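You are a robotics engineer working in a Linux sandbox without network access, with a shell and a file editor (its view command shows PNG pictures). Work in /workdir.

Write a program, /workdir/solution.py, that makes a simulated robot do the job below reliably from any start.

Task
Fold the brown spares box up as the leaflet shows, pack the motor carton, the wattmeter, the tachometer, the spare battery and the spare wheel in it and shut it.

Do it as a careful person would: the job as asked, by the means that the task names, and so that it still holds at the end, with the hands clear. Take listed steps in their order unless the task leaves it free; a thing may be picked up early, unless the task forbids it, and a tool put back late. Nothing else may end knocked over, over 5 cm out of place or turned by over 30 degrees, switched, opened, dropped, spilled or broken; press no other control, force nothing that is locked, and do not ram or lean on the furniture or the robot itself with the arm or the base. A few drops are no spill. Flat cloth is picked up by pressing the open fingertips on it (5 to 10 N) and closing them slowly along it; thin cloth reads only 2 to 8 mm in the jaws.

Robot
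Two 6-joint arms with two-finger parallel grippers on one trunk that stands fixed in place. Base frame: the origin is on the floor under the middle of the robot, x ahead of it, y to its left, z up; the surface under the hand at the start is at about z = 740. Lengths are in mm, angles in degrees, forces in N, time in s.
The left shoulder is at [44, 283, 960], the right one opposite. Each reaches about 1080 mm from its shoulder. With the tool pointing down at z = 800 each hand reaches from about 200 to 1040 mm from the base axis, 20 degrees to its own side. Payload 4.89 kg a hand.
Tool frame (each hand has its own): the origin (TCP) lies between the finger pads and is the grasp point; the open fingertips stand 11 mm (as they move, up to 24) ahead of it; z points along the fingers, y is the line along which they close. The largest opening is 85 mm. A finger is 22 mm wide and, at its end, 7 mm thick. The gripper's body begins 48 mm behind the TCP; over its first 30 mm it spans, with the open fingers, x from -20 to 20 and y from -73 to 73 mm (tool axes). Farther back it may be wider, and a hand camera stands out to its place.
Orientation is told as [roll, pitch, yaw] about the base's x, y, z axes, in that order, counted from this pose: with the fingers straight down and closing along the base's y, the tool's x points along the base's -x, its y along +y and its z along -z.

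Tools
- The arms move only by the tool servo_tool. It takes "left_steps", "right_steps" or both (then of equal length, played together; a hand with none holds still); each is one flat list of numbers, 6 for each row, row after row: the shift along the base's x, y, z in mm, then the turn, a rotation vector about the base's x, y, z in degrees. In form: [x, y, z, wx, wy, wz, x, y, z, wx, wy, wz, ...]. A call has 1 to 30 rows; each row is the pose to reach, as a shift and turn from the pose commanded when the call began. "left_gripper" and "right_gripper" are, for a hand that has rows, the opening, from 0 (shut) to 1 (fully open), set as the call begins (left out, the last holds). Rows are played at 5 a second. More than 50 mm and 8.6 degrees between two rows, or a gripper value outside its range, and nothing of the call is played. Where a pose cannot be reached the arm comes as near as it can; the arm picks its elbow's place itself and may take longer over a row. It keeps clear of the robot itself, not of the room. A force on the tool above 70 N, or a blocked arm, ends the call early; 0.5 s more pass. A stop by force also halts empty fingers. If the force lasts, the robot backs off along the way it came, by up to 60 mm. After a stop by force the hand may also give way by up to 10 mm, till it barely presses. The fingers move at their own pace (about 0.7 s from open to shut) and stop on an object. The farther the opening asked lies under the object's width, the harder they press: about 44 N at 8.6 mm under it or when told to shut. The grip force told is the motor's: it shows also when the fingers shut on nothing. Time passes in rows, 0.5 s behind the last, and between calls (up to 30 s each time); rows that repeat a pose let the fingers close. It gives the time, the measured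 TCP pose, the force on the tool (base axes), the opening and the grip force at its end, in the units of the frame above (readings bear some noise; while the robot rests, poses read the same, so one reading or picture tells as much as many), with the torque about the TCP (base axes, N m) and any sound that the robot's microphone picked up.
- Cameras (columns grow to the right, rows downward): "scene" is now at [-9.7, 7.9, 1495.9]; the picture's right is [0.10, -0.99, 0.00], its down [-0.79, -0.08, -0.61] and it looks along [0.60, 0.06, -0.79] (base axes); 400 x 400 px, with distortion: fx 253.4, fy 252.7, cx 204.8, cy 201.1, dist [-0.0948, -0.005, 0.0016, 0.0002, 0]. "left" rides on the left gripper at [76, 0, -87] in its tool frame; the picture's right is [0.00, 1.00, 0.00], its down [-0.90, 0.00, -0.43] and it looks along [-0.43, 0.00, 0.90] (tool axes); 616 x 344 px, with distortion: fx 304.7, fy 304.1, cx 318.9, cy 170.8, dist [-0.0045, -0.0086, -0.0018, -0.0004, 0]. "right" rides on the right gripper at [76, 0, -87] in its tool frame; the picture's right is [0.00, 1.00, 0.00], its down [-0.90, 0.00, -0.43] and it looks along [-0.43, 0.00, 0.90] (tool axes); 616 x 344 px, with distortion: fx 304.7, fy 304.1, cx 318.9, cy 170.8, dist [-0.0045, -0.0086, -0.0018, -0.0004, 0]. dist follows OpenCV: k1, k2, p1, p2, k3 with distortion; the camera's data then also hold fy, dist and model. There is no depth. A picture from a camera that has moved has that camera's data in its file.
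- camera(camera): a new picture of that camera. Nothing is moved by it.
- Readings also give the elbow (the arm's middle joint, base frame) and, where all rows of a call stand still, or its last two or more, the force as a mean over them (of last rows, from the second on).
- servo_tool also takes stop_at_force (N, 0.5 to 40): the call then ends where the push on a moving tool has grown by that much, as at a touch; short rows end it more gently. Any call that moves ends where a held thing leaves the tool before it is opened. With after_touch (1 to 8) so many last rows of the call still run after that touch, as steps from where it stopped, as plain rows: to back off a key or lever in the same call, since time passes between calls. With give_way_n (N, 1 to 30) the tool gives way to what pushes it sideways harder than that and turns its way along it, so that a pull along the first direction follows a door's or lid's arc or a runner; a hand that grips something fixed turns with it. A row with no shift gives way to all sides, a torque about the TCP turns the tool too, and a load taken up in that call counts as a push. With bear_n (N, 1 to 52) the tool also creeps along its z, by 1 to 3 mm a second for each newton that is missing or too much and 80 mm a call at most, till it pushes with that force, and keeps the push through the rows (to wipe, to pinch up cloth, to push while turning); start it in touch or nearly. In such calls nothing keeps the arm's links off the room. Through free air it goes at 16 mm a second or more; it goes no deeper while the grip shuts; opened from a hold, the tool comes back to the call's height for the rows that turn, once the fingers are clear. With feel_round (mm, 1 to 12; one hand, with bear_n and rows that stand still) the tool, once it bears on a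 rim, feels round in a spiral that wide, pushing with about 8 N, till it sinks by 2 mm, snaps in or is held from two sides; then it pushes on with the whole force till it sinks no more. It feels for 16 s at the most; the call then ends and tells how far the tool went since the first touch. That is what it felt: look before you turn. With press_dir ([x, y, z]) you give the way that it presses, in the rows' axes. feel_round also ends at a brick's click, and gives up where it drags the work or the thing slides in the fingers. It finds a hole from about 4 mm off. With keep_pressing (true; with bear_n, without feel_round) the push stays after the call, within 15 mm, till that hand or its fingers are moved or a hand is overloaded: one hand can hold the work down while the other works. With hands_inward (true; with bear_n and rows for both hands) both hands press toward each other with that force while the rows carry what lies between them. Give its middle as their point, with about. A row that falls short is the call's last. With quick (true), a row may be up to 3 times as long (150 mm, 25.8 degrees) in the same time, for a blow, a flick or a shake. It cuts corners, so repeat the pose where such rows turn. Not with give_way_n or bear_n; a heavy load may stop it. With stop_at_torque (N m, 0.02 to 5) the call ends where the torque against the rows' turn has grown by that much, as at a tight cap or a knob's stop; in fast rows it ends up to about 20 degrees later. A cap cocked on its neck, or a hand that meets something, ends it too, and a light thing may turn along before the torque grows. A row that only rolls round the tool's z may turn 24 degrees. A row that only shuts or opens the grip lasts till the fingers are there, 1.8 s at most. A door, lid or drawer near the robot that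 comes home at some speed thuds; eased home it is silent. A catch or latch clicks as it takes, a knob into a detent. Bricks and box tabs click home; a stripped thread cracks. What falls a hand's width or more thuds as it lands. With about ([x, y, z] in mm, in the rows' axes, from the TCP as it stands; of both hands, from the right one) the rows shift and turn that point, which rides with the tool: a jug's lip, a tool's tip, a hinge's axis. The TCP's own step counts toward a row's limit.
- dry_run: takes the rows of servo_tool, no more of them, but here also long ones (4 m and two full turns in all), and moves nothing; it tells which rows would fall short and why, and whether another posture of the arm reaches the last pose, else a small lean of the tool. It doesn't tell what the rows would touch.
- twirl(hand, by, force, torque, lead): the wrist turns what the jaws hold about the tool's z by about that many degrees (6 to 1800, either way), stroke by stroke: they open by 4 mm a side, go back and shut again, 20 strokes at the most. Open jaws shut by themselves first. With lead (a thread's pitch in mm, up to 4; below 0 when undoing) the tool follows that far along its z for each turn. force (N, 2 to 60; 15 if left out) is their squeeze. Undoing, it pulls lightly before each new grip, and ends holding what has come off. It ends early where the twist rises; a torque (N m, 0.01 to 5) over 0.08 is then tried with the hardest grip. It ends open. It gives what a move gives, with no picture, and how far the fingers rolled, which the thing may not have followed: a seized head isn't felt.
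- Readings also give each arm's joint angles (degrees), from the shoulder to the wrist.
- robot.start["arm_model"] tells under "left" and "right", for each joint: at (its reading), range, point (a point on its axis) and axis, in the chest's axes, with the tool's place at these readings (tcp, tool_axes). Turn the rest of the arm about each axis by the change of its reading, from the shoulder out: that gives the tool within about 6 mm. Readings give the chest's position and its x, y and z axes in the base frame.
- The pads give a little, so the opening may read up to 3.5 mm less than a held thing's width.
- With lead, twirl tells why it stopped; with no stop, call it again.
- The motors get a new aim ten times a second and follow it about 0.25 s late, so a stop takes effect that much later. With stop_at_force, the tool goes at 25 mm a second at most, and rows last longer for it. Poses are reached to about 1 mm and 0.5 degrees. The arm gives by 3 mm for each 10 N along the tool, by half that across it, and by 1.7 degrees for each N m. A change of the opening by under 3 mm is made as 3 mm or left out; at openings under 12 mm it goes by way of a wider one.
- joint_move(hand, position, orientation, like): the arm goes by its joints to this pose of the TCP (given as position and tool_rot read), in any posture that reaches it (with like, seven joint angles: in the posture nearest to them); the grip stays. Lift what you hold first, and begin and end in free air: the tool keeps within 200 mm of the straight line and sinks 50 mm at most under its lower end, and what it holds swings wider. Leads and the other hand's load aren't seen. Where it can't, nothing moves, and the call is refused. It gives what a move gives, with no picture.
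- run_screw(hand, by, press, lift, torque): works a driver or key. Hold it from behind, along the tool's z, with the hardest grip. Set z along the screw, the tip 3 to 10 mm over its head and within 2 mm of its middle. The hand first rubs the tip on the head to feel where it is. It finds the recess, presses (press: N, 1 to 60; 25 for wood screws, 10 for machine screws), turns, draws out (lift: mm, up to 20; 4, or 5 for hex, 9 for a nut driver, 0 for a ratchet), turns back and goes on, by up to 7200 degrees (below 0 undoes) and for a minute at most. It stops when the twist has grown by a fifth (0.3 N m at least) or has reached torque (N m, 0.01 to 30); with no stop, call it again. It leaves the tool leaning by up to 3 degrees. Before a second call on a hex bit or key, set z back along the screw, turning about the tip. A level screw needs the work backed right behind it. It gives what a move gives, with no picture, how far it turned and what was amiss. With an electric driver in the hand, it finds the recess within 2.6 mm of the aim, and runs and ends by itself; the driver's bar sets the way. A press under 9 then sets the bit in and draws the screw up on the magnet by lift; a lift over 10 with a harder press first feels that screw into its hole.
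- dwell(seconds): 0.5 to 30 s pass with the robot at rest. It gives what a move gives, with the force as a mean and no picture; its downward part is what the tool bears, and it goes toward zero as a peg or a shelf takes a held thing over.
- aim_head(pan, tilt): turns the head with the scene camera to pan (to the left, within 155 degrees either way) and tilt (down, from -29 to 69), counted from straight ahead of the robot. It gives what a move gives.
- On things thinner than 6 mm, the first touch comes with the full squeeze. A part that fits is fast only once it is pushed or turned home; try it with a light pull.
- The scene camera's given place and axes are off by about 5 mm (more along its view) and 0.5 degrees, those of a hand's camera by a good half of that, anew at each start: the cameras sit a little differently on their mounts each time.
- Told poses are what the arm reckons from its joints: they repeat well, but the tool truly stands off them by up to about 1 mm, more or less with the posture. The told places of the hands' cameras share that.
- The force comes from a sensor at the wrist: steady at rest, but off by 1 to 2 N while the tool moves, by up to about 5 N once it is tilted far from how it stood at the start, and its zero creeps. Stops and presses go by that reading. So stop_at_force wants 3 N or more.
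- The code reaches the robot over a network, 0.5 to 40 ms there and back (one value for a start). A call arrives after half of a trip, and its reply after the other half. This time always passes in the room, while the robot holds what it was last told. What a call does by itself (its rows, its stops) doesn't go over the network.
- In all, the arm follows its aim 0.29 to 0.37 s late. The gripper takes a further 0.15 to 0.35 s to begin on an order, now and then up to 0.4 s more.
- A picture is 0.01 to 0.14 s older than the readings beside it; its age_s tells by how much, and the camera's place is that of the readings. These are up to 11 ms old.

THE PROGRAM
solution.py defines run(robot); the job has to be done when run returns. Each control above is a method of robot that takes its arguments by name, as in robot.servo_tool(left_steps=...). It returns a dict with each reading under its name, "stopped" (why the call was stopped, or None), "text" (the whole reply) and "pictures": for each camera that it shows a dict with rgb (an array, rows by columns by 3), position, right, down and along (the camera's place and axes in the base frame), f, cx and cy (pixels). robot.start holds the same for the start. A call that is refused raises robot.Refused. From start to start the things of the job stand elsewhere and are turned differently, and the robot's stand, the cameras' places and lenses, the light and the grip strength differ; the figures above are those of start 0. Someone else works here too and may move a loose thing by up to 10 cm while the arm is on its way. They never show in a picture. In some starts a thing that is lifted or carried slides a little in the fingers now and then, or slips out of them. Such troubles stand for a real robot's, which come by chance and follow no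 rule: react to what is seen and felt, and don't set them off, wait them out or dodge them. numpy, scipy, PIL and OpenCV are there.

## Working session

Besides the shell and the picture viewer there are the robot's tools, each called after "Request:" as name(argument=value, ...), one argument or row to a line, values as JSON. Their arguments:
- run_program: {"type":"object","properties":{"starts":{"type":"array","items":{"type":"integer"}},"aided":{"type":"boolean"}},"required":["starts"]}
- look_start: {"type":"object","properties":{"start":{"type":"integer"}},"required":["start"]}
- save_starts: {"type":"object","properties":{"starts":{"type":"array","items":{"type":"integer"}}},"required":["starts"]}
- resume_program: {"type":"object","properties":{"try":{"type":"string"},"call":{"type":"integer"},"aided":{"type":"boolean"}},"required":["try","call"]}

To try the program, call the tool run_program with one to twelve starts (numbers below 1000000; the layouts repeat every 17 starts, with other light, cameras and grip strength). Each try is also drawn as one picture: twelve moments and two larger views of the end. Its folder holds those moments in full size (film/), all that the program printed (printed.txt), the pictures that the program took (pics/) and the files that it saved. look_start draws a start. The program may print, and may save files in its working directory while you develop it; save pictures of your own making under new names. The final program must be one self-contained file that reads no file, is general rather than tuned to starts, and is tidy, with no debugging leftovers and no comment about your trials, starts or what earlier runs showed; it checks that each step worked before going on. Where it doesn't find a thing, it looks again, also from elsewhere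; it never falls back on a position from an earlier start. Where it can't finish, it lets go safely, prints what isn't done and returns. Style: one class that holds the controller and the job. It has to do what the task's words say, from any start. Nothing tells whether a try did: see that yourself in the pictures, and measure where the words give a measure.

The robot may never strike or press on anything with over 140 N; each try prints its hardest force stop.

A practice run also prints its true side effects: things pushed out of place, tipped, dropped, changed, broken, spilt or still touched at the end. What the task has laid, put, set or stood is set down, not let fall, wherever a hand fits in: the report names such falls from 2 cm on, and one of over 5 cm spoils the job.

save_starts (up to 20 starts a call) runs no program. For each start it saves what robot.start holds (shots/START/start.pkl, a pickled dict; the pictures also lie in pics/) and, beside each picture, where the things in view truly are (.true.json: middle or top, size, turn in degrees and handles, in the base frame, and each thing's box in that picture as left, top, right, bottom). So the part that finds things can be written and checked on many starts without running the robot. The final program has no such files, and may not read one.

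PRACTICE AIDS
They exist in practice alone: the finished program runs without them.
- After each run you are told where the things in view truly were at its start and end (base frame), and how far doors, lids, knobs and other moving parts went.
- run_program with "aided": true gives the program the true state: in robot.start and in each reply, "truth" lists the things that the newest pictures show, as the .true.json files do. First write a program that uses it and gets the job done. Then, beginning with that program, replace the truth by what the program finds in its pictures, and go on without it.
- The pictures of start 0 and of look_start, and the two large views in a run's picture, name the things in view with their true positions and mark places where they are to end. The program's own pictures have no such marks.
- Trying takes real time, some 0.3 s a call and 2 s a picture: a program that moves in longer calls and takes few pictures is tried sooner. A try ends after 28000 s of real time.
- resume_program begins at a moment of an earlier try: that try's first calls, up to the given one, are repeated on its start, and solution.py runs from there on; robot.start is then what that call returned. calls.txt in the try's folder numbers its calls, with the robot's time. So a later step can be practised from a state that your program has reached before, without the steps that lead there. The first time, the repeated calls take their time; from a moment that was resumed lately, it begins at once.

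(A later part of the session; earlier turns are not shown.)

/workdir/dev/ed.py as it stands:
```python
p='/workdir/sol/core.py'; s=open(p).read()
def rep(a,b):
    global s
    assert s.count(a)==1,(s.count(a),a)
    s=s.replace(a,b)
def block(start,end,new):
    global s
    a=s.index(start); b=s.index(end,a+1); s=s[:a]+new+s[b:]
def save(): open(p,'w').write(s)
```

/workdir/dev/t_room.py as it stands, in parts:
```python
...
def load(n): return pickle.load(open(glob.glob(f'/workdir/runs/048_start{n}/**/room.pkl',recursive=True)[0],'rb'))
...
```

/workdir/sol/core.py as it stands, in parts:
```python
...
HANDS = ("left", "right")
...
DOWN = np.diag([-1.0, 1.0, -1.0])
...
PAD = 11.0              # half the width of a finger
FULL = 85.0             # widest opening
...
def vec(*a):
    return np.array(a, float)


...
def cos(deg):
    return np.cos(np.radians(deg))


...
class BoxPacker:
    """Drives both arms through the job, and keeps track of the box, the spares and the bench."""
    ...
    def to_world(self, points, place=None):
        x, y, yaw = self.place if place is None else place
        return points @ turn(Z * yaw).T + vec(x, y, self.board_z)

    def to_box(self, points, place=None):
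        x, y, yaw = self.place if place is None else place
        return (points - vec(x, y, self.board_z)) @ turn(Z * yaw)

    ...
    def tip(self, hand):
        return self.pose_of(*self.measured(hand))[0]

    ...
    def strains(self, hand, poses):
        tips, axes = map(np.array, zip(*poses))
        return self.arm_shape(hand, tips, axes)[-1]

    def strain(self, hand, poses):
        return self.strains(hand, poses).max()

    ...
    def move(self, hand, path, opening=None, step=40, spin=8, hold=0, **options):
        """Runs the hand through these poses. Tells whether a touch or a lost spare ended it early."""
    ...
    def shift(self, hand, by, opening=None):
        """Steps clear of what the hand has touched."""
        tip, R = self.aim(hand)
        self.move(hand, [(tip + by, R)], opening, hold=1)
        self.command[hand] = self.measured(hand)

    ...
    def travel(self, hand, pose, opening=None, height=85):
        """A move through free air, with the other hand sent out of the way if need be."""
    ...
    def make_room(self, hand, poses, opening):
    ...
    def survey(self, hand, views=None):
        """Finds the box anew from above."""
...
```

```bash
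cd /workdir && sed -n 1240,1530p solution.py
```

```text
            able = [hand for hand in (self.scout, OTHER[self.scout]) if self.can_take(hand, (tip, tool(-90)))]
            if able and name in self.note_spares(self.picture_from(able[0], tip, -90)):
                return True
        return False

    def seek_spare(self, name):
        if name not in self.spares and not self.look_for(name):
            self.tumbled.add(name)
            raise RuntimeError(f"the {name} is not to be seen")

    def grasp_pose(self, name, z):
        """The pose and pitch for taking a spare: the fingers close across it, and the arm leans if it has to."""
        middle, yaw = self.spare_in_box(name)
        length, width, _ = SPARES[name][3]
        others = [self.box_balls()]
        for other in self.spares.keys() - {name}:
            centre, way = self.spare_in_box(other)
            a, b, _ = SPARES[other][3]
            others.append([np.r_[centre + turn(Z * way) @ U * k * (a - b) / 2 + 10 * Z, b / 2] for k in (-1, 0, 1)])
        others = np.concatenate(others)
        twists = np.arange(-90, 91, 30) if length == width else wrap(yaw + vec(45, 225)) - 45
        twists = twists[abs(twists + 30 * SIDE_OF[self.scout]) < 150]

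        def pose(twist, pitch, roll, height):
            lift = height + PAD * sin(pitch) + (width / 2 + 5) * abs(sin(roll))
            R = pitched(twist, pitch) @ turn(U * roll)
            return holding(middle + Z * (lift + 9), R, 9 * Z / R[2, 2])

        def cost(choice):
            twist, pitch, roll = choice
            poses = [pose(*choice, height) for height in (4, 45, 85)]
            balls = self.hand_balls(self.scout, poses, width + 14)
            return (10 * max(self.strain(self.scout, poses) + 5, 0) + 20 * max(4 - self.gap(balls, others), 0)
                    + 10 * max(12 - self.room_gap(balls), 0) + pitch * 2 + roll ** 2 / 2 + abs(twist + 45) / 10)

        choice = min(itertools.product(twists, range(0, 41, 8), range(-15, 16, 5)), key=cost)
        return pose(*choice, z), choice[1]

    def hover_over(self, name):
        """Brings the hand over the spare and looks again, till two looks agree."""
        self.seek_spare(name)
        for _ in range(4):
            pose, _ = self.grasp_pose(name, 85)
            last = self.spares.pop(name)
            self.travel(self.scout, pose, FULL)
            self.note_spares(self.picture(self.scout))
            self.seek_spare(name)
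            if np.linalg.norm((self.spares[name] - last)[:2]) < 20:
                return
        raise RuntimeError(f"the {name} does not keep its place")

    def pick_spare(self, name):
        """Returns how high the hand's tip is over the spare's underside, and the hand's pitch."""
        hand, (_, width, height) = self.scout, SPARES[name][3]
        self.hover_over(name)
        floor = self.floor_under(vec(*self.spares[name][:2], 0)) - self.board_z
        (tip, R), pitch = self.grasp_pose(name, floor + 4)
        self.make_room(hand, [(tip, R)], FULL)
        self.travel(hand, (vec(*tip[:2], 80), R), width + 20, height=80)
        self.move(hand, [(tip + Z * (height + 6), R)], step=15)
        if self.move(hand, [(tip, R)], step=5, stop_at_force=7):
            if self.tip(hand)[2] - tip[2] > 5 + max(-floor, 0):
                raise RuntimeError(f"a finger came down on the {name}")
            self.shift(hand, 3 * Z)
        self.stay(hand, 0, hold=5)
        if min(abs(self.opening(hand) - side + 1) for side in (width, height)) > 5.5:
            self.stay(hand, max(width, self.opening(hand)) + 10)
            raise RuntimeError(f"the {name} was not gripped squarely")
        self.carrying = self.aim(hand)
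        del self.spares[name]
        return self.tip(hand)[2] - floor, pitch

    def carry(self, name, pose):
        if self.travel(self.scout, pose, height=pose[0][2]) or self.opening(self.scout) < 12:
            self.carrying = None
            self.tumbled.add(name)
            raise RuntimeError(f"the {name} slipped from the fingers")

    def lower(self, hand, tip, R):
        """Lowers what the hand holds to this pose or till it rests. Tells how far above the pose that is."""
        self.move(hand, [(tip + 14 * Z, R)], step=12, stop_at_force=10)
        for _ in range(2):
            if not self.move(hand, [(tip - 5 * Z, R)], step=3, stop_at_force=6) or self.tip(hand)[2] < tip[2] + 3:
                break
        return self.tip(hand)[2] - tip[2]

    def let_go(self, hand):
        self.carrying = None
        self.stay(hand, self.opening(hand) + 7)
        self.shift(hand, (85 - self.tip(hand)[2]) * Z)

    def pack_spare(self, name, tries):
        *_, (_, width, height), berth, way = SPARES[name]
        berth = vec(*berth, 0)
        self.seek_spare(name)
        self.draw_from_walls(name)
        if self.is_inside(name):        # it slipped from the fingers over the box
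            return
        hand, (grip_height, pitch) = self.scout, self.pick_spare(name)
        twist = 180 - way if pitch and berth @ tool(-way)[:, 0] < 0 else -way     # a pitched hand leans over the tray
        R, along = pitched(twist, pitch), tool(twist)[:, 0]
        clearance = 76 if grip_height < 8 else 86
        above = Z * (grip_height + clearance)
        self.carry(name, (berth + above, R))
        pic = self.picture(hand)
        seen = self.find_spare(pic, name, self.board_z + clearance)
        off_centre = 0 if seen is None else (self.to_box(vec(*seen[:2], 0)) - berth) @ along
        self.fit_box([pic], 1, reaches=(5, 3))
        if not self.borne_out(pic, 15):
            self.survey(hand, TRAY_VIEWS)
        headroom = RIM - 2 * CARD - (width + height - self.opening(hand))
        for share in (1, 0.8, 0.5):
            tip = berth * share - along * off_centre * (abs(off_centre) > 4)
            self.carry(name, (tip + above, R))
            if self.lower(hand, tip + Z * (CARD + grip_height), R) < min(headroom, 27):
                break
        else:
            raise RuntimeError(f"the {name} found no room")
        self.let_go(hand)
        if self.lies_outside(name):
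            raise RuntimeError(f"the {name} is not in the box")

    def look_into_tray(self, names):
        for name in names:
            self.spares.pop(name, None)
        for view in TRAY_VIEWS:
            self.note_spares(self.survey(self.scout, [view] + TRAY_VIEWS))
            if all(name in self.spares for name in names):
                return

    def lies_outside(self, name):
        """A spare that was set down in the box and is seen neither there nor elsewhere is hidden by another."""
        if name not in self.spares:
            self.look_into_tray([name])
        return (name in self.spares or self.look_for(name)) and not self.is_inside(name)

    def wall_gap(self, name):
        """How far a spare in the box lies from where the wings and the flap go down."""
        middle, yaw = self.spare_in_box(name)
        length, width, _ = SPARES[name][3]
        reach = np.abs(turn(Z * yaw)) @ vec(length, width, 0) / 2 if length > width else width / 2
        return 82 - max((abs(middle) + reach)[0], (middle + reach)[1])

    def draw_from_walls(self, name):
        """A fingertip on its top draws a spare in the box toward the middle, till it is clear of the walls."""
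        gap = 7 if name in self.tumbled else -1
        for _ in range(3):
            if not self.is_inside(name) or self.wall_gap(name) >= gap:
                return
            hand, middle, height = self.scout, self.spare_in_box(name)[0], SPARES[name][3][2]
            middle = np.clip(middle, -72, 72)
            way = -unit(middle) * min(gap + 10 - self.wall_gap(name), np.linalg.norm(middle))
            self.travel(hand, (middle + 70 * Z, tool(-90)), 0)
            self.move(hand, [(middle + Z * height, tool(-90))], step=4, stop_at_force=4)
            self.move(hand, [(self.aim(hand)[0] + way, tool(-90))], step=3, bear_n=6, press_dir=[0, 0, -1])
            self.shift(hand, (85 - self.tip(hand)[2]) * Z)
            self.look_into_tray([name])

    def spread_meters(self, tries):
        """Pushes the two meters to the sides, which opens a berth between them. Without it the battery lies on top."""
        hand, R = self.scout, tool(-90)
        self.travel(hand, (vec(0, -49, 34), R), 0)
        if not self.move(hand, [(vec(0, -49, 9), R)], step=5, stop_at_force=7):
            self.move(hand, [(vec(u, -49, 9), R) for u in (-24.5, 24.5, 0)], step=8)
        self.shift(hand, 70 * Z)

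    def check_packing(self, tries):
        self.look_into_tray(SPARES)
        for name in SPARES:
            if self.lies_outside(name):
                self.pack_spare(name, tries)
            self.draw_from_walls(name)

    # ------------------------------------------------------------------ shutting

    @staticmethod
    def on_lid(angle):
        """The leaning fingers on the lid's outer face, with the lid this far from shut."""
        point = vec(0, -96.5, RIM) + turn(U * angle) @ vec(0, 150, CARD / 2)
        return holding(point, tool(-90, 45), vec(PAD if angle > 45 else -PAD, 0, 0))

    @staticmethod
    def tuck_pose(v, z, lean):
        return holding(vec(0, v, z), tool(-90, -lean), vec(-PAD, 0, 0))

    def shut_lid(self, tries):
        """The right hand brings the lid over; the left stops the box from sliding and tucks the flap in."""
        if not tries:
            self.survey(self.scout, TRAY_VIEWS)
        arc = [self.under_lid(a, lean, 25, 237) for a, lean in (
            (12, 50), (20, 50), (35, 50), (50, 50), (60, 48), (70, 45), (80, 45), (90, 45), (100, 45))]
        self.travel("left", self.tuck_pose(100, 18, 32), 0)
        self.travel("right", (vec(0, -362, 12), arc[0][1]), 0)
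        self.move("right", [(vec(0, -320, 12), arc[0][1])], step=15)
        self.move("right", arc, step=25)
        self.move("right", [self.on_lid(a) for a in (70, 60, 50, 40, 30, 20)], step=12, hold=2)
        self.move("left", [self.tuck_pose(*p) for p in ((120, 60, 20), (115, 59, 8), (84, 59, 8))], step=8, hold=2)
        self.move("right", [self.on_lid(a) for a in (15, 12, 9)], step=4, hold=1)
        self.move("left", [self.tuck_pose(125, 62, 20)], step=15)
        self.move("right", [self.on_lid(a) for a in (4, 0, -1.5)], step=3, hold=25)
        blocked = self.force("right")[2] > 12
        self.shift("right", 60 * Z)
        if blocked:
            raise RuntimeError("something keeps the lid from going down")
        self.angles.update({"back wall": 88, "lid": 92, "flap": 86, "near back ear": 90, "far back ear": 90})
        self.slack = {"back wall": 2, "lid": 5}
        self.survey("right", [(vec(0, 10, 140), 90), (vec(-60, 0, 200), 0)])
        if self.angles["back wall"] + self.angles["lid"] < 176:
            raise RuntimeError("the lid has not stayed shut")

    # ------------------------------------------------------------------ the job

    def lift_clear(self, hand):
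        self.take_stock(hand)
        if self.tip(hand)[2] < 100:
            self.shift(hand, (110 - self.tip(hand)[2]) * Z)

    def put_back(self, hand):
        if self.carrying:
            tip, R = self.carrying
            self.travel(hand, (tip + 90 * Z, R), height=110)
            self.lower(hand, tip, R)
            self.let_go(hand)

    def withdraw(self):
        """Takes both hands up and off the work and puts back what is still held."""
        worker, holder = sorted(HANDS, key=lambda hand: hand == self.pinning)
        self.pinning = None
        for action, hand in ((self.lift_clear, worker), (self.lift_clear, holder), (self.put_back, self.scout)):
            try:
                action(hand)
            except (RuntimeError, self.robot.Refused) as trouble:
                print(f"Withdrawing: {trouble}.")

    def attempt(self, what, step, *args):
        for tries in range(5):
            try:
                if tries > 1 and self.station:      # the box may have been moved out of reach
                    self.survey("right")
                    self.make_way(*self.station)
                step(*args, tries)
                return True
            except Exception as trouble:
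                print(f"Trying to {what}: {trouble}.")
                self.withdraw()
        return False

    def steps(self):
        return [
            ("find the blank", lambda tries: self.study_bench()),
            ("look for the lamp", self.find_lamp),
            ("fold the near side", self.fold_side, "near side"),
            ("make way for the far side", self.make_way_for_far_side),
            ("fold the far side", self.fold_side, "far side"),
            ("make way for the walls", self.make_way_for_walls),
            ("learn the left camera", self.learn_left_camera),
            *[(f"fold the {name}", self.fold_ear, name) for name in PANELS if name.endswith("ear")],
            ("fold and lock the front wall", self.fold_front_wall),
            ("make way for the lid", self.make_way_for_lid),
            ("fold the back wall", self.fold_back_wall),
            ("lay the lid back", self.lay_lid_back),
            ("fold the near wing", self.fold_wing, "near wing"),
            ("fold the far wing", self.fold_wing, "far wing"),
            ("fold the flap", self.fold_flap),
            ("stand the lid up", self.stand_lid_up),
            ("pack the motor carton", self.pack_spare, "motor carton"),
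            ("pack the wattmeter", self.pack_spare, "wattmeter"),
            ("pack the tachometer", self.pack_spare, "tachometer"),
            ("spread the meters", self.spread_meters),
            ("pack the spare battery", self.pack_spare, "spare battery"),
            ("pack the spare wheel", self.pack_spare, "spare wheel"),
            ("check the packing", self.check_packing),
            ("shut the lid", self.shut_lid),
        ]

    def run(self):
        steps = self.steps()
        while steps and self.attempt(*steps[0]):
            steps.pop(0)
        self.withdraw()
        print(f"Not done: {', '.join(step[0] for step in steps)}." if steps else "The box is folded, packed and shut.")


def run(robot):
    BoxPacker(robot).run()
```

```bash
cd /workdir; head -c 600 runs/059_start1000/calls.txt; echo; sed -n 300,322p runs/059_start1000/calls.txt | cut -c1-220; ls runs/059_start1000/pics | tail -60 | tr '\n' ' '
```

```text
1 2.3 s servo_tool
2 2.3 s camera
3 6.9 s servo_tool
4 6.9 s camera
5 10.8 s servo_tool
6 10.8 s camera
7 14.1 s servo_tool
8 14.1 s camera
9 17.9 s servo_tool
10 18.0 s camera
11 22.8 s servo_tool
12 25.6 s servo_tool
13 27.0 s servo_tool
14 29.6 s servo_tool
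15 32.9 s servo_tool
16 32.9 s camera
17 36.7 s servo_tool
18 36.8 s camera
19 39.4 s servo_tool
20 39.4 s camera
21 43.3 s servo_tool
22 43.3 s camera
23 48.6 s servo_tool
24 48.6 s camera
25 51.2 s servo_tool
26 51.3 s camera
27 55.7 s servo_tool
28 59.0 s servo_tool
29 59.0 s camera
30 62.4 s servo_tool
31 65.8 s servo_tool
32 67.6 s 
300 666.7 s servo_tool
301 666.7 s camera
302 668.6 s servo_tool
303 668.7 s camera
304 670.8 s servo_tool
305 672.2 s servo_tool
306 674.1 s servo_tool
307 676.3 s servo_tool
308 679.5 s servo_tool
309 679.5 s camera
310 681.3 s servo_tool
311 684.3 s servo_tool
312 686.5 s servo_tool
313 688.3 s servo_tool
314 689.5 s servo_tool
315 692.3 s servo_tool
316 692.4 s camera
317 695.6 s servo_tool
318 695.7 s camera
319 697.8 s servo_tool
320 699.2 s servo_tool
321 701.0 s servo_tool
322 703.3 s servo_tool
259_right.json 259_right.png 264_right.json 264_right.png 278_right.json 278_right.png 280_right.json 280_right.png 284_right.json 284_right.png 298_right.json 298_right.png 300_right.json 300_right.png 305_right.json 305_right.png 314_right.json 314_right.png 320_left.json 320_left.png 323_left.json 323_left.png 329_left.json 329_left.png 337_left.json 337_left.png 339_left.json 339_left.png 348_left.json 348_left.png 350_left.json 350_left.png 357_left.json 357_left.png 364_left.json 364_left.png 366_left.json 366_left.png 372_left.json 372_left.png 380_left.json 380_left.png 386_left.json 386_left.png 394_left.json 394_left.png 403_left.json 403_left.png 405_left.json 405_left.png 411_left.json 411_left.png 419_left.json 419_left.png 421_left.json 421_left.png 423_left.json 423_left.png 438_right.json 438_right.png 
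```

```bash
cd /workdir && python3 - <<'E'
from PIL import Image, ImageDraw
import glob
def sheet(r,names,row,im):
    for k,n in enumerate(names):
        a=Image.open(f'runs/{r}/pics/{n}_left.png').convert('RGB').resize((320,179))
        ImageDraw.Draw(a).text((4,4),r[9:]+' '+n,fill=(255,255,0))
        im.paste(a,(320*k,179*row))
im=Image.new('RGB',(1280,179*2))
sheet('059_start1000',['337','339','348','350'],0,im)
sheet('059_start1000',['357','364','366','372'],1,im)
im.save('pics/m.png')
E
```

```text
(no output)
```

View /workdir/pics/m.png

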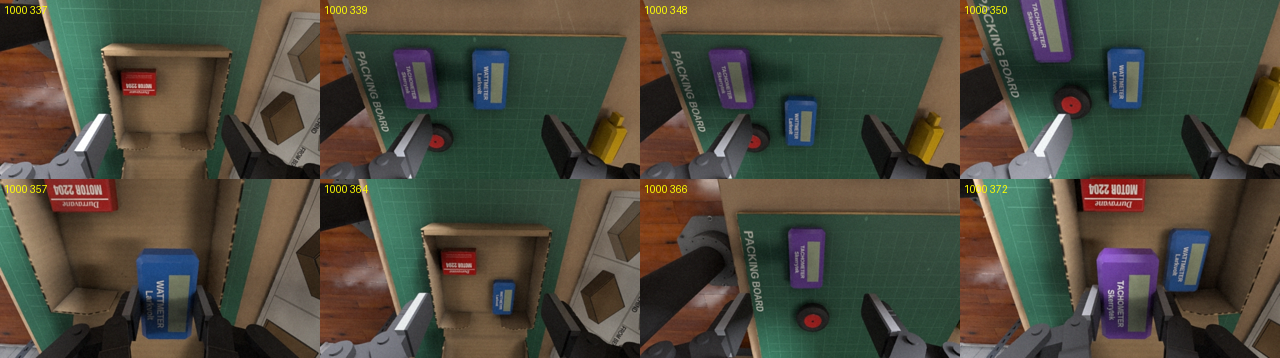

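```bash
cd /workdir && cat dev/wrap.py | head -120; cat dev/mk.py; ls runs | grep -E "start(16|152|169|186|135|118)$"; ls runs/056_start152 | head -50 | tr '\n' ' '
```

```text
# ---------------- development wrapper
import pickle, base64, traceback, time
np.set_printoptions(precision=1, suppress=True, linewidth=220)
KEEP = ('shoulder', 'home', 'mount', 'board_z', 'board', 'place', 'angles', 'slack', 'spares', 'scout', 'lamp', 'pinning', 'station', 'tumbled', 'flat_sides')
SHORT = lambda n: ''.join(w[0] for w in n.replace('brown spares box ', '').split()).upper()
class Dev(BoxPacker):
    def __init__(s, robot):
        s.log = open('log.txt', 'w'); s.T = {}; s.first = 0
        if RESUME:
            st = pickle.loads(base64.b64decode(RESUME))
            if 'arm_model' not in robot.start:
                robot.start['arm_model'] = {h: {'point': [[0, 0, 0]]} for h in HANDS}
        super().__init__(robot)
        if RESUME:
            s.first = st.pop('index'); s.__dict__.update(st)
    def say(s, *a): print(*a, file=s.log, flush=True)
    def truth(s, r):
        T = {t['name']: t for t in r.get('truth', []) or []}
        s.T.update(T); b = T.get('brown spares box')
        out = ''
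        if b:
            out = 'err%s tilt%s ' % (vec(*(s.place[:2] - b['centre'][:2]), wrap(s.place[2] - b['yaw'] - 180)), b['tilt'])
        out += ' '.join('%s=%.0f' % (SHORT(n), t['now']) for n, t in sorted(T.items()) if 'now' in t and abs(t['now']) >= 0.5)
        return out
    def move(s, hand, path, opening=None, **k):
        try:
            return super().move(hand, path, opening, **k)
        finally:
            fr = traceback.extract_stack(limit=6)
            who = [f.name for f in fr if f.name not in ('move', 'stay', 'shift', 'travel')][-1]
            extra = [l[:110] for l in s.state['text'].split('\n') if not l.startswith(('time_s', 'left_', 'right_', 'chest', 'head', 'left joints', 'right joints', 'truth', 'stops so far', 'hardest press'))]
            s.say('%3d %5.1f %-14s %s tip%s F%s o%.1f' % (s.robot._n, s.state['time_s'], who[:14], hand[0].upper(), s.tip(hand), s.force(hand), s.opening(hand)), *extra, '|', s.truth(s.state))
    def picture(s, camera, reply=None):
        s.last = reply or s.robot.camera(camera=camera)
        s.say('%3d PIC %s' % (s.robot._n, camera))
        return super().picture(camera, s.last)
    def fit_box(s, pics, *a, **k):
        super().fit_box(pics, *a, **k)
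        s.say('    FIT', s.place, tuple(map(int, s.agreement(pics[0]))), ' '.join('%s=%.0f' % (SHORT(n), s.angles[n]) for n in s.slack), '|', s.truth(s.last))
    def note_spares(s, pic):
        f = super().note_spares(pic); s.truth(s.last)
        s.say('    SPARES', *['%s%s' % (m.split()[-1][:4], s.spare_in_box(m)[0][:2]) + ('e%s' % np.r_[p[:2] - s.T[m]['centre'][:2], wrap(p[2] - s.T[m]['yaw'], 180)] if m in s.T else '') for m, p in f.items()])
        return f
    def plan_pin(s, *a, **k):
        p = super().plan_pin(*a, **k); s.say('    PIN', a[0], p[0], tool_angles(p[1]), 'strain %.0f' % s.strain(a[0], [p])); return p
    def best_place(s, *a):
        p = super().best_place(*a); s.say('    PLACE', p, 'by', s.to_box(vec(*p[:2], 0))[:2], 'on board', s.to_box(vec(*p[:2], 0), s.board[0])[:2], round(p[2] - s.board[0][2]), s.in_the_way(p, a[1])); return p
    def find_lamp(s, t):
        super().find_lamp(t); s.say('    LAMP', s.to_box(s.lamp, s.board[0]))
    def grasp_pose(s, name, z):
        r = super().grasp_pose(name, z); s.say('    GRASP', r[0][0], tool_angles(r[0][1]), 'room %.0f' % s.room_gap(s.hand_balls(s.scout, [r[0]], 60))); return r
    def steps(s):
        s.names = [x[0] for x in super().steps()]
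        return super().steps()[s.first:LAST]
    def attempt(s, what, step, *args):
        i = s.names.index(what) if what in s.names else -1
        st = {k: getattr(s, k) for k in KEEP if hasattr(s, k)}; st['index'] = i
        pickle.dump((s.robot._n, st), open('state%02d.pkl' % i, 'wb'))
        s.say('==== %d %s (call %d)' % (i, what, s.robot._n))
        def logged(*a):
            try: return step(*a)
            except Exception as e:
                s.say('!!!!', repr(e)); raise
        return super().attempt(what, logged, *args)
def run(robot):
    d = Dev(robot)
    d.run()
    print('t=%.0f' % d.state['time_s'])
"""mk.py [last=N] [from=rundir:index] [final] -> solution.py"""
import sys,pickle,base64,glob
a=dict(x.split('=') if '=' in x else (x,1) for x in sys.argv[1:])
src=open('/workdir/sol/core.py').read()
if 'final' not in a:
    res=''
    if 'from' in a:
        d,i=a['from'].split(':'); d=sorted(glob.glob(f'/workdir/runs/{d}*'))[0]
        n,st=pickle.load(open(glob.glob(f'{d}/**/state{int(i):02d}.pkl',recursive=True)[0],'rb'))
        res=base64.b64encode(pickle.dumps(st)).decode(); print('resume',d.split('/')[-1],'call',n)
    src+=f'\n\nRESUME = {res!r}\nLAST = {a.get("last")}\n'+open('/workdir/dev/wrap.py').read()
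    if 'extra' in a: src+=open(a['extra']).read()
open('/workdir/solution.py','w').write(src)
002_start16
038_start16
047_start16
049_start16
050_start16
051_start16
054_start118
056_start152
058_start169
058_start186
calls.txt film film.png log.txt pics printed.txt solution.py state00.pkl state01.pkl state02.pkl state03.pkl state04.pkl state05.pkl state06.pkl state07.pkl state08.pkl state09.pkl state10.pkl state11.pkl state12.pkl state13.pkl state14.pkl state15.pkl state16.pkl state17.pkl state18.pkl state19.pkl state20.pkl state21.pkl state22.pkl state23.pkl state24.pkl state25.pkl state26.pkl 
```

```bash
cd /workdir && python3 - <<'E'
import pickle,sys,numpy as np
sys.path.insert(0,'sol')
import core
from core import *
np.set_printoptions(precision=1,suppress=True)
import glob
for r in sorted(glob.glob('runs/05[56]_*')):
    n,st=pickle.load(open(r+'/state26.pkl','rb'))
    b=BoxPacker.__new__(BoxPacker); b.__dict__.update(st)
    c=b.to_box(b.to_world(np.array([(u,v,0) for u in(-93,93) for v in(-98,98)])),b.board[0])
    print(r,n,b.board[1],'centre',c.mean(0)[:2],'overhang %.0f'%(-b.board[1][0]-c[:,0].min()),'far %.0f'%(c[:,0].max()-b.board[1][0]), 'yaw %.0f'%(b.place[2]-b.board[0][2]))
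    if '152' in r:
        for h in HANDS:
            for tw in (0,):
                print(h,b.strains(h,[(vec(u,0,20),DOWN) for u in (-125,-105,-60,-20,0)]))
E
tail -25 runs/056_start152/log.txt | cut -c1-170
```

```text
runs/055_start120 359 [169.1 448. ] centre [20.6 38.8] overhang -96 far -55 yaw 0
runs/055_start121 380 [168.7 448.5] centre [-43.2  42.5] overhang -32 far -119 yaw 0
runs/055_start123 379 [169. 448.] centre [-43.1  26.1] overhang -32 far -118 yaw -0
runs/055_start124 371 [168.4 448. ] centre [ 6.6 80.2] overhang -82 far -69 yaw 0
runs/055_start125 374 [169. 449.] centre [-43.3  80.9] overhang -32 far -119 yaw -0
runs/055_start130 415 [168.5 447.9] centre [-55.4  51.4] overhang -6 far -117 yaw 9
runs/056_start136 365 [169.  448.3] centre [-18.6  11.3] overhang -44 far -81 yaw 8
runs/056_start139 374 [168.8 448.2] centre [ 6.1 60.3] overhang -82 far -70 yaw -0
runs/056_start144 361 [169.3 449. ] centre [24.2 35.9] overhang -100 far -52 yaw 0
runs/056_start148 396 [169.3 448.2] centre [-7.7 28. ] overhang -68 far -83 yaw -0
runs/056_start150 361 [168.6 448.1] centre [22.8 38.4] overhang -98 far -52 yaw 0
runs/056_start152 410 [169.7 446.9] centre [-105.9  217.9] overhang 64 far -148 yaw 28
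left [-76.1 -62.7 -31.5  -2.8  11.9]
right [ -86.4 -103.7 -143.5 -179.7 -198. ]
    SPARES cart[-47.9  33.2]e[ 0.2 -0.6 -0. ] watt[ 57.8 -49.3]e[ 2.2 -0.9 -0.3] tach[-55.8 -50.3]e[ 1.5  0.1 -0.1] batt[  0.6 -45.2]e[ 0.9 -1.9 -0.3] whee[31.9 45.4]e[ 1
==== 25 check the packing (call 408)
409 922.5 picture_from   R tip[ -0.5  69.7 170.2] F[ 0.5 -0.2  0.1] o85.3 | err[0.9 0.4 0.5] tilt0 FW=90 IW=93 LBE=85 LFE=90 LS=89 RBE=84 RFE=90 RS=89 WT=86
410 PIC right
    FIT [ 515.9 -376.4  -17.5] (89, 0) NBE=88 FBE=85 BW=38 L=8 NW=101 FW=103 F=69 | err[0.9 0.6 0.5] tilt0 FW=90 IW=93 LBE=85 LFE=90 LS=89 RBE=84 RFE=90 RS=89 WT=86
    SPARES cart[-48.   32.9]e[ 0.  -0.5  0. ] watt[ 57.9 -49.5]e[ 2.2 -1.  -0.3] tach[-55.7 -50.6]e[1.5 0.1 0.1] batt[  0.6 -45.5]e[ 0.8 -1.9 -0.6] whee[32.  45.1]e[ 2.  
==== 26 shut the lid (call 410)
411 924.3 picture_from   R tip[  1.   70.1 169.2] F[ 0.3 -0.2  0.4] o85.3 | err[0.9 0.6 0.5] tilt0 FW=90 IW=93 LBE=85 LFE=90 LS=89 RBE=84 RFE=90 RS=89 WT=86
412 PIC right
    FIT [ 515.7 -376.3  -17.5] (90, 0) NBE=88 FBE=85 BW=38 L=8 NW=101 FW=103 F=69 | err[0.7 0.7 0.5] tilt0 FW=90 IW=93 LBE=85 LFE=90 LS=89 RBE=84 RFE=90 RS=89 WT=86
413 928.5 make_room      R tip[ -60.5 -260.2  170.5] F[ 0.  -0.4  0.8] o85.3 | err[0.7 0.7 0.5] tilt0 BW=36 LBE=85 LLW=95 L=2 LF=69 RBE=84 RLW=94 WT=86
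414 933.4 shut_lid       L tip[ -0.  109.4  11.6] F[0.8 0.4 0.2] o0.0 | err[0.7 0.7 0.5] tilt0 FW=90 IW=93 LFE=90 L=2 LF=69 RFE=90 RLW=94 RS=89 WT=86
415 939.4 shut_lid       R tip[  -0.3 -361.6   11.2] F[ 0.2 -1.1  0.1] o0.0 | err[0.7 0.7 0.5] tilt0 FW=90 IW=93 LFE=90 LS=89 LF=69 RFE=90 RS=89 WT=86
416 940.7 shut_lid       R tip[   0.4 -320.4   12.1] F[ 0.  -1.   0.4] o0.0 | err[0.7 0.7 0.5] tilt0 FW=90 IW=93 LFE=90 L=2 LF=69 RFE=90 RS=89 WT=86
417 945.1 shut_lid       R tip[  0.  -42.4 204.5] F[ 0.  -2.1 -0.3] o0.0 | err[0.7 0.7 0.5] tilt0 FW=90 IW=93 LFE=90 LLW=95 L=22 LF=69 RFE=90 RLW=94 WT=86
418 949.6 shut_lid       R tip[  0.   51.7 116. ] F[-0.1 -1.5  0.8] o0.0 | err[0.7 0.7 0.5] tilt0 FW=90 IW=93 LFE=90 LLW=95 L=69 LF=69 RFE=90 RLW=94 WT=86
419 953.2 shut_lid       L tip[ 0.  95.4 57.5] F[1.4 2.8 0.2] o0.0 | err[0.7 0.7 0.5] tilt0 FW=90 IW=93 LFE=90 LLW=95 L=69 LF=96 RFE=90 RLW=94 WT=86
420 955.7 shut_lid       R tip[ 0.1 58.7 88.4] F[ 0.1 -1.7  1.9] o0.0 | err[0.7 0.7 0.5] tilt0 FW=90 IW=93 LFE=90 LLW=95 L=82 LF=97 RFE=90 RLW=94 WT=86
421 956.9 shut_lid       L tip[  0.2 134.8  59.2] F[0.8 0.5 0.2] o0.0 | err[0.7 0.7 0.5] tilt0 FW=90 IW=93 LFE=90 LLW=95 L=82 LF=94 RFE=90 RLW=94 WT=86
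423 965.5 shut_lid       R tip[ 0.5 61.1 60.7] F[ 0.4 -0.7  0.6] o0.0 | err[0.7 0.7 0.5] tilt0 FW=90 IW=93 LFE=90 LLW=94 L=93 LF=86 RFE=90 RLW=94 WT=86
424 966.7 shut_lid       R tip[  0.1  61.  120.7] F[ 0.7 -0.9 -0.5] o0.0 | err[0.7 0.7 0.5] tilt0 FW=90 IW=93 LFE=90 LLW=94 L=93 LF=86 RFE=90 RLW=94 WT=86
426 975.6 picture_from   R tip[ -0.4  10.  139.8] F[0.2 0.4 0.5] o85.3 | err[0.7 0.7 0.5] tilt0 FW=90 IW=93 LFE=90 LLW=94 L=93 LF=86 RFE=90 RLW=94 WT=86
427 PIC right
    FIT [ 515.2 -377.4  -17.7] (41, 0) BW=88 L=92 | err[ 0.2 -0.4  0.3] tilt0 FW=90 IW=93 LFE=90 LLW=94 L=93 LF=86 RFE=90 RLW=94 WT=86
428 976.9 lift_clear     L tip[ -0.5 135.9 109.9] F[ 0.8  0.7 -0.4] o0.0 | err[ 0.2 -0.4  0.3] tilt0 FW=90 IW=93 LFE=90 LLW=94 L=93 LF=86 RFE=90 RLW=94 WT=86
```

```bash
cd /workdir && python3 - <<'E'
exec(open('/workdir/dev/ed.py').read())
rep('''        self.slack = {"back wall": 2, "lid": 5}
        self.survey("right", [(vec(0, 10, 140), 90), (vec(-60, 0, 200), 0)])
        if self.angles["back wall"] + self.angles["lid"] < 176:
            raise RuntimeError("the lid has not stayed shut")
''','''        self.slack = {"back wall": 2, "lid": 5}
        self.check_shut()
        self.station = None

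    def check_shut(self):
        self.survey("right", [(vec(0, 10, 140), 90), (vec(-60, 0, 200), 0)])
        if self.angles["back wall"] + self.angles["lid"] < 176:
            raise RuntimeError("the lid has not stayed shut")

    def overhang(self):
        """How far the box stands out over the board's front edge."""
        middle, (half_width, _) = self.board
        corners = np.array(list(itertools.product((-93, 93), (-98, 98), [0])))
        return -half_width - self.to_box(self.to_world(corners), middle)[:, 0].min()

    def push_onto_board(self, tries):
        """If the box had to be drawn out over the edge, the open fingers push it back by its near side."""
        if tries:
            self.check_shut()
        if self.overhang() < 15:
            return
        way = U * (self.overhang() + 5) / cos(self.place[2] - self.board[0][2])
        touch = vec(-93 - PAD, 0, 12)
        poses = [(touch - 12 * U, DOWN), (touch + way, DOWN)]
        hand = min(HANDS, key=lambda h: max(self.strain(h, poses), 4))
        self.make_room(hand, poses, FULL)
        self.travel(hand, poses[0], FULL)
        self.move(hand, poses[1:], step=5, stop_at_force=15)
        self.place[:2] = self.to_world(U * max(self.tip(hand)[0] - touch[0], 0))[:2]
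        self.shift(hand, -10 * U)
        self.shift(hand, 90 * Z)
        self.check_shut()
        if self.overhang() >= 15:
            raise RuntimeError("the box still stands out over the edge")
''')
rep('''            ("shut the lid", self.shut_lid),
''','''            ("shut the lid", self.shut_lid),
            ("push the box onto the board", self.push_onto_board),
''')
save()
E
python3 dev/mk.py from=056_start152:26
```

```text
resume 056_start152 call 410
```

Request:
resume_program(
  try="056_start152",
  call=410,
  aided=true,
)

```text
start 152: the program ran to its end; ended at 998 s after 25 calls; force stops 0; side effects: none; picture: runs/061_start152/film.png
truly, at the start (base frame, mm): brown spares box middle [470.0, -579.0, 756.0], turned 135.0 degrees; motor carton middle [783.0, -392.0, 766.0], turned -135.0 degrees; brown spares box inside top [468.0, -580.0, 758.0], turned 135.0 degrees; wattmeter middle [719.0, -329.0, 765.0], turned -135.0 degrees; tachometer middle [655.0, -265.0, 765.0], turned -135.0 degrees; spare battery middle [721.0, -535.0, 766.0], turned 131.0 degrees; spare wheel middle [593.0, -342.0, 763.0], turned -135.0 degrees; brown spares box left side middle [553.0, -662.0, 756.0], turned to 0.0 degrees (shut 90.0, open 0.0); brown spares box left front ear middle [640.0, -575.0, 756.0], turned to -0.0 degrees (shut 90.0, open 0.0); brown spares box front wall middle [557.0, -492.0, 756.0], turned to -0.0 degrees (shut 90.0, open 0.0); packing board middle [437.0, -605.0, 747.0], turned -135.0 degrees; brown spares box wall top middle [578.0, -470.0, 756.0], turned to -0.0 degrees (shut 90.0, open 0.0); brown spares box left back ear middle [467.0, -749.0, 756.0], turned to 0.0 degrees (shut 90.0, open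 0.0); brown spares box back wall middle [383.0, -666.0, 756.0], turned to -0.0 degrees (shut 90.0, open 0.0); brown spares box inner wall middle [599.0, -450.0, 756.0], turned to 0.0 degrees (shut 90.0, open 0.0); spares box leaflet middle [654.0, -836.0, 873.0], turned -142.0 degrees
truly, at the end (base frame, mm): motor carton middle [552.0, -355.0, 769.0], turned -19.0 degrees; brown spares box inside top [586.0, -404.0, 758.0], turned 162.0 degrees; wattmeter middle [625.0, -466.0, 768.0], turned -107.0 degrees; tachometer middle [517.0, -433.0, 768.0], turned -109.0 degrees; spare battery middle [573.0, -443.0, 769.0], turned 72.0 degrees; spare wheel middle [631.0, -368.0, 766.0], turned 163.0 degrees; brown spares box lid middle [585.0, -409.0, 807.0], turned to 93.6 degrees (shut 90.0, open 0.0); brown spares box wall top middle [616.0, -313.0, 810.0], turned to 86.3 degrees (shut 90.0, open 0.0); brown spares box inner wall middle [615.0, -317.0, 784.0], turned to 92.9 degrees (shut 90.0, open 0.0); brown spares box left lid wing middle [667.0, -432.0, 786.0], turned to 94.4 degrees (shut 90.0, open 0.0); brown spares box right lid wing middle [504.0, -379.0, 786.0], turned to 93.7 degrees (shut 90.0, open 0.0); brown spares box front wall middle [617.0, -310.0, 783.0], turned to 89.5 degrees (shut 90.0, open 0.0); brown spares box left side middle [674.0, -430.0, 783.0], turned to 89.5 degrees (shut 90.0, open 0.0); brown spares box right side middle [500.0, -374.0, 783.0], turned to 91.4 degrees (shut 90.0, open 0.0); brown spares box right front ear middle [557.0, -294.0, 782.0], turned to 89.6 degrees (shut 90.0, open 0.0); packing board middle [437.0, -606.0, 747.0], turned -135.0 degrees
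truly, parts that move: brown spares box left side turns from 90 (shut) to 0 (open) degrees: 0 at the start, 0 to 145.9 on the way, 89.5 at the end; brown spares box left front ear turns from 90 (shut) to 0 (open) degrees: -0 at the start, -26.7 to 147.9 on the way, 89.6 at the end; brown spares box front wall turns from 90 (shut) to 0 (open) degrees: -0 at the start, -0 to 93.2 on the way, 89.5 at the end; brown spares box wall top turns from 90 (shut) to 0 (open) degrees: -0 at the start, -0 to 86.9 on the way, 86.3 at the end; brown spares box left back ear turns from 90 (shut) to 0 (open) degrees: 0 at the start, -26.7 to 149.3 on the way, 84.8 at the end; brown spares box back wall turns from 90 (shut) to 0 (open) degrees: -0 at the start, -0.4 to 90.5 on the way, 35.6 at the end; brown spares box inner wall turns from 90 (shut) to 0 (open) degrees: 0 at the start, 0 to 121.2 on the way, 92.9 at the end; brown spares box right side turns from 90 (shut) to 0 (open) degrees: 0 at the start, 0 to 147.2 on the way, 91.4 at the end
The box is folded, packed and shut.
t=998
```

```bash
cd /workdir && tail -14 runs/061_start152/log.txt | cut -c1-190
```

```text
 15 968.4 shut_lid       R tip[ -0.4  60.9 120.4] F[ 0.7 -0.8 -0.4] o0.0 | err[0.6 0.1 0.4] tilt0 FW=90 IW=93 LFE=90 LLW=94 L=94 LF=86 RFE=90 RLW=94 WT=86
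 17 977.3 picture_from   R tip[  0.   10.1 139.3] F[0.3 0.1 0. ] o85.3 | err[0.6 0.1 0.4] tilt0 FW=90 IW=93 LFE=90 LLW=94 L=94 LF=86 RFE=90 RLW=94 WT=86
 18 PIC right
    FIT [ 515.  -376.9  -17.9] (41, 0) BW=88 L=92 | err[0.  0.1 0.1] tilt0 FW=90 IW=93 LFE=90 LLW=94 L=94 LF=86 RFE=90 RLW=94 WT=86
==== 27 push the box onto the board (call 18)
 19 980.7 make_room      R tip[  89.3 -209.9  271.1] F[-0.1 -0.   0.2] o85.3 | err[0.  0.1 0.1] tilt0 FW=90 IW=93 LFE=90 LLW=94 L=94 LF=86 RFE=90 RLW=94 WT=86
 20 985.2 push_onto_boar L tip[-115.8    0.4   11.9] F[0.8 1.1 1.1] o84.7 | err[0.  0.1 0.1] tilt0 FW=90 IW=93 LFE=90 L=94 LF=86 RFE=90 RLW=94 RS=90 WT=86
 21 989.4 push_onto_boar L tip[-27.9  -0.   12.4] F[-3.   1.5  2.6] o85.3 | err[-72.   25.1   0.1] tilt0 FW=90 IW=93 LLW=94 L=94 LF=86 RFE=90 RLW=94 RS=91 WT=86
 22 990.5 push_onto_boar L tip[-112.8   -0.2   11.4] F[1.6 0.9 0.6] o84.7 | err[0.5 1.7 0.1] tilt0 FW=90 IW=93 LFE=90 L=94 LF=86 RFE=90 RLW=94 RS=91 WT=86
 23 991.9 push_onto_boar L tip[-113.3   -0.2  102.1] F[1.4 0.7 0.3] o84.7 | err[0.5 1.7 0.1] tilt0 FW=90 IW=93 LLW=94 L=94 LF=86 RFE=90 RLW=94 RS=91 WT=86
 24 994.4 make_room      L tip[-231.9  190.5  169.9] F[1.1 1.  0.4] o84.7 | err[0.5 1.7 0.1] tilt0 FW=90 IW=93 L=94 LF=86 RFE=90 RLW=94 RS=91 WT=86
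 25 997.9 picture_from   R tip[  0.4  10.1 140. ] F[ 0.3 -0.1  0.4] o85.3 | err[0.5 1.7 0.1] tilt0 FW=90 IW=93 LLW=94 LS=90 L=94 LF=86 RLW=94 RS=91 WT=86
 26 PIC right
    FIT [ 589.7 -403.6  -17.9] (57, 1) BW=88 L=92 | err[ 2.7 -1.6  0.1] tilt0 FW=90 IW=93 LLW=94 LS=90 L=94 LF=86 RLW=94 RS=91 WT=86
```

View /workdir/runs/061_start152/film.png

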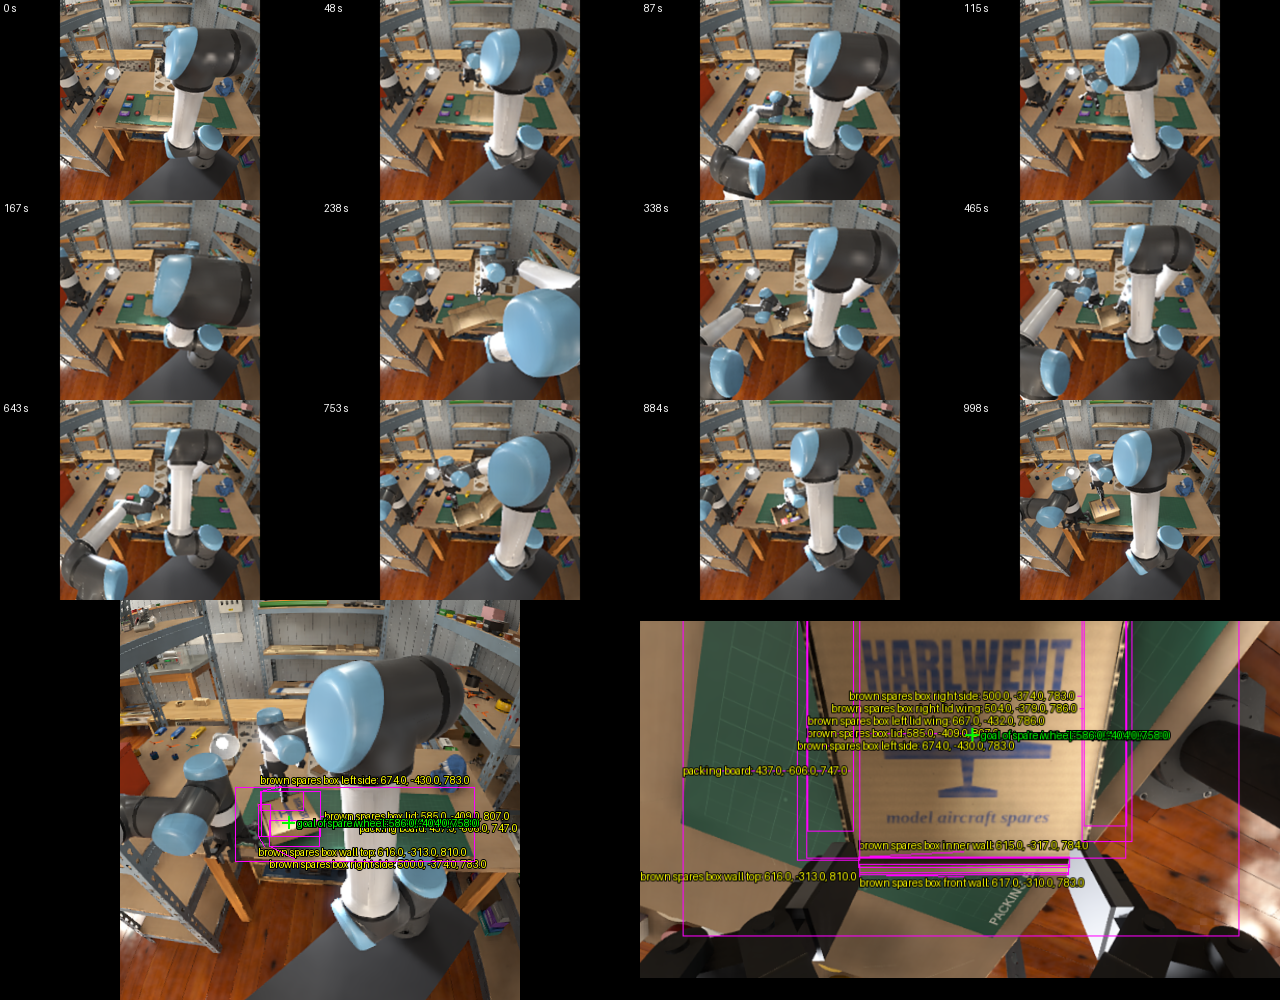

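```bash
cd /workdir && cp sol/core.py sol/core_062.py && python3 dev/mk.py final && awk 'length>120' solution.py | wc -l; cat dev/grid45.sh; cat dev/syn.py | head -60
```

```text
0
cd /workdir/dev; export OMP_NUM_THREADS=1 W=${W:-300}
(python3 syn.py $(for x in -780 -730; do for y in 0 60 120 170; do echo $x,$y,-45; done; done) > /tmp/a.txt & python3 syn.py $(for x in -680 -630; do for y in 0 60 120 170; do echo $x,$y,-45; done; done) > /tmp/b.txt; wait); cat /tmp/a.txt /tmp/b.txt | sed 's/fold and lock the //g; s/make way for the/way/g; s/there is no room to hold the card down/NOPIN/g; s/  */ /g'
# dry runs on made-up layouts: robot place in the board frame (x,y), yaw of the board, box offset
import sys; args=sys.argv[1:]; sys.argv=sys.argv[:1]
exec(open('/workdir/dev/dry.py').read())
class Syn(Dry):
    def __init__(s,rx,ry,yaw,off=(5,42,0),n=1):
        super().__init__(n); s.pins=[]
        c=-turn(Z*yaw)@vec(rx,ry,0); s.B=vec(*c[:2],yaw)
        W=lambda u,v:s.to_world(vec(u,v,0),s.B)
        s.P=vec(*W(*off[:2])[:2],yaw+off[2])
        s.T={m:dict(centre=W(u,v),yaw=yaw+a) for m,(u,v,a) in {'motor carton':(98,395,90),'wattmeter':(8,395,90),'tachometer':(-82,395,90),'spare battery':(110,290,20),'spare wheel':(-72,297,90)}.items()}
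    def study_bench(s): BoxPacker.study_bench(s)
    def find_blank(s): s.place=s.P.copy()
    def search_box(s,p): pass
    def measure_board(s,p): s.board=s.B.copy(),vec(169,449)
    def move(s,hand,path,*a,**o):
        if s.board is None:
            s.board=s.B.copy(),vec(169,449)
            try: super().move(hand,path,*a,**o)
            finally: s.board=None
            if 'stop_at_force' in o: s.command[hand]=s.tcp_of(vec(0,0,CARD),DOWN); return True
            return False
        return super().move(hand,path,*a,**o)
def short(b):
    import re
    out={}
    for o in b.out:
        if re.match(r'(cart|watt|tach|whee|batt|aside)\[|way-?1|stay|FARF|farg',o) or 'keeps the lid' in o or ('lamp:' in o and 'ROOM' in o): continue
        m=re.match(r'(.*(?:strain|gap|ROOM)) (-?\d+)',o)
        if m: out[m[1]]=(max if 'strain' in m[1] else min)(out.get(m[1],int(m[2])),int(m[2]))
        else: out[o]=''
    return ' | '.join(f'{k} {v}'.replace('fold the ','').replace('pack the ','') for k,v in out.items())
if __name__=='__main__':
  for a in args:
    v=list(map(float,a.split(',')))
    b=Syn(*v[:3],*([v[3:]] if v[3:] else []))
    import io,contextlib
    with contextlib.redirect_stdout(io.StringIO()): b.run()
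    print(a,b.scout[0],'::',short(b)[:int(os.environ.get('W',330))],flush=True)
```

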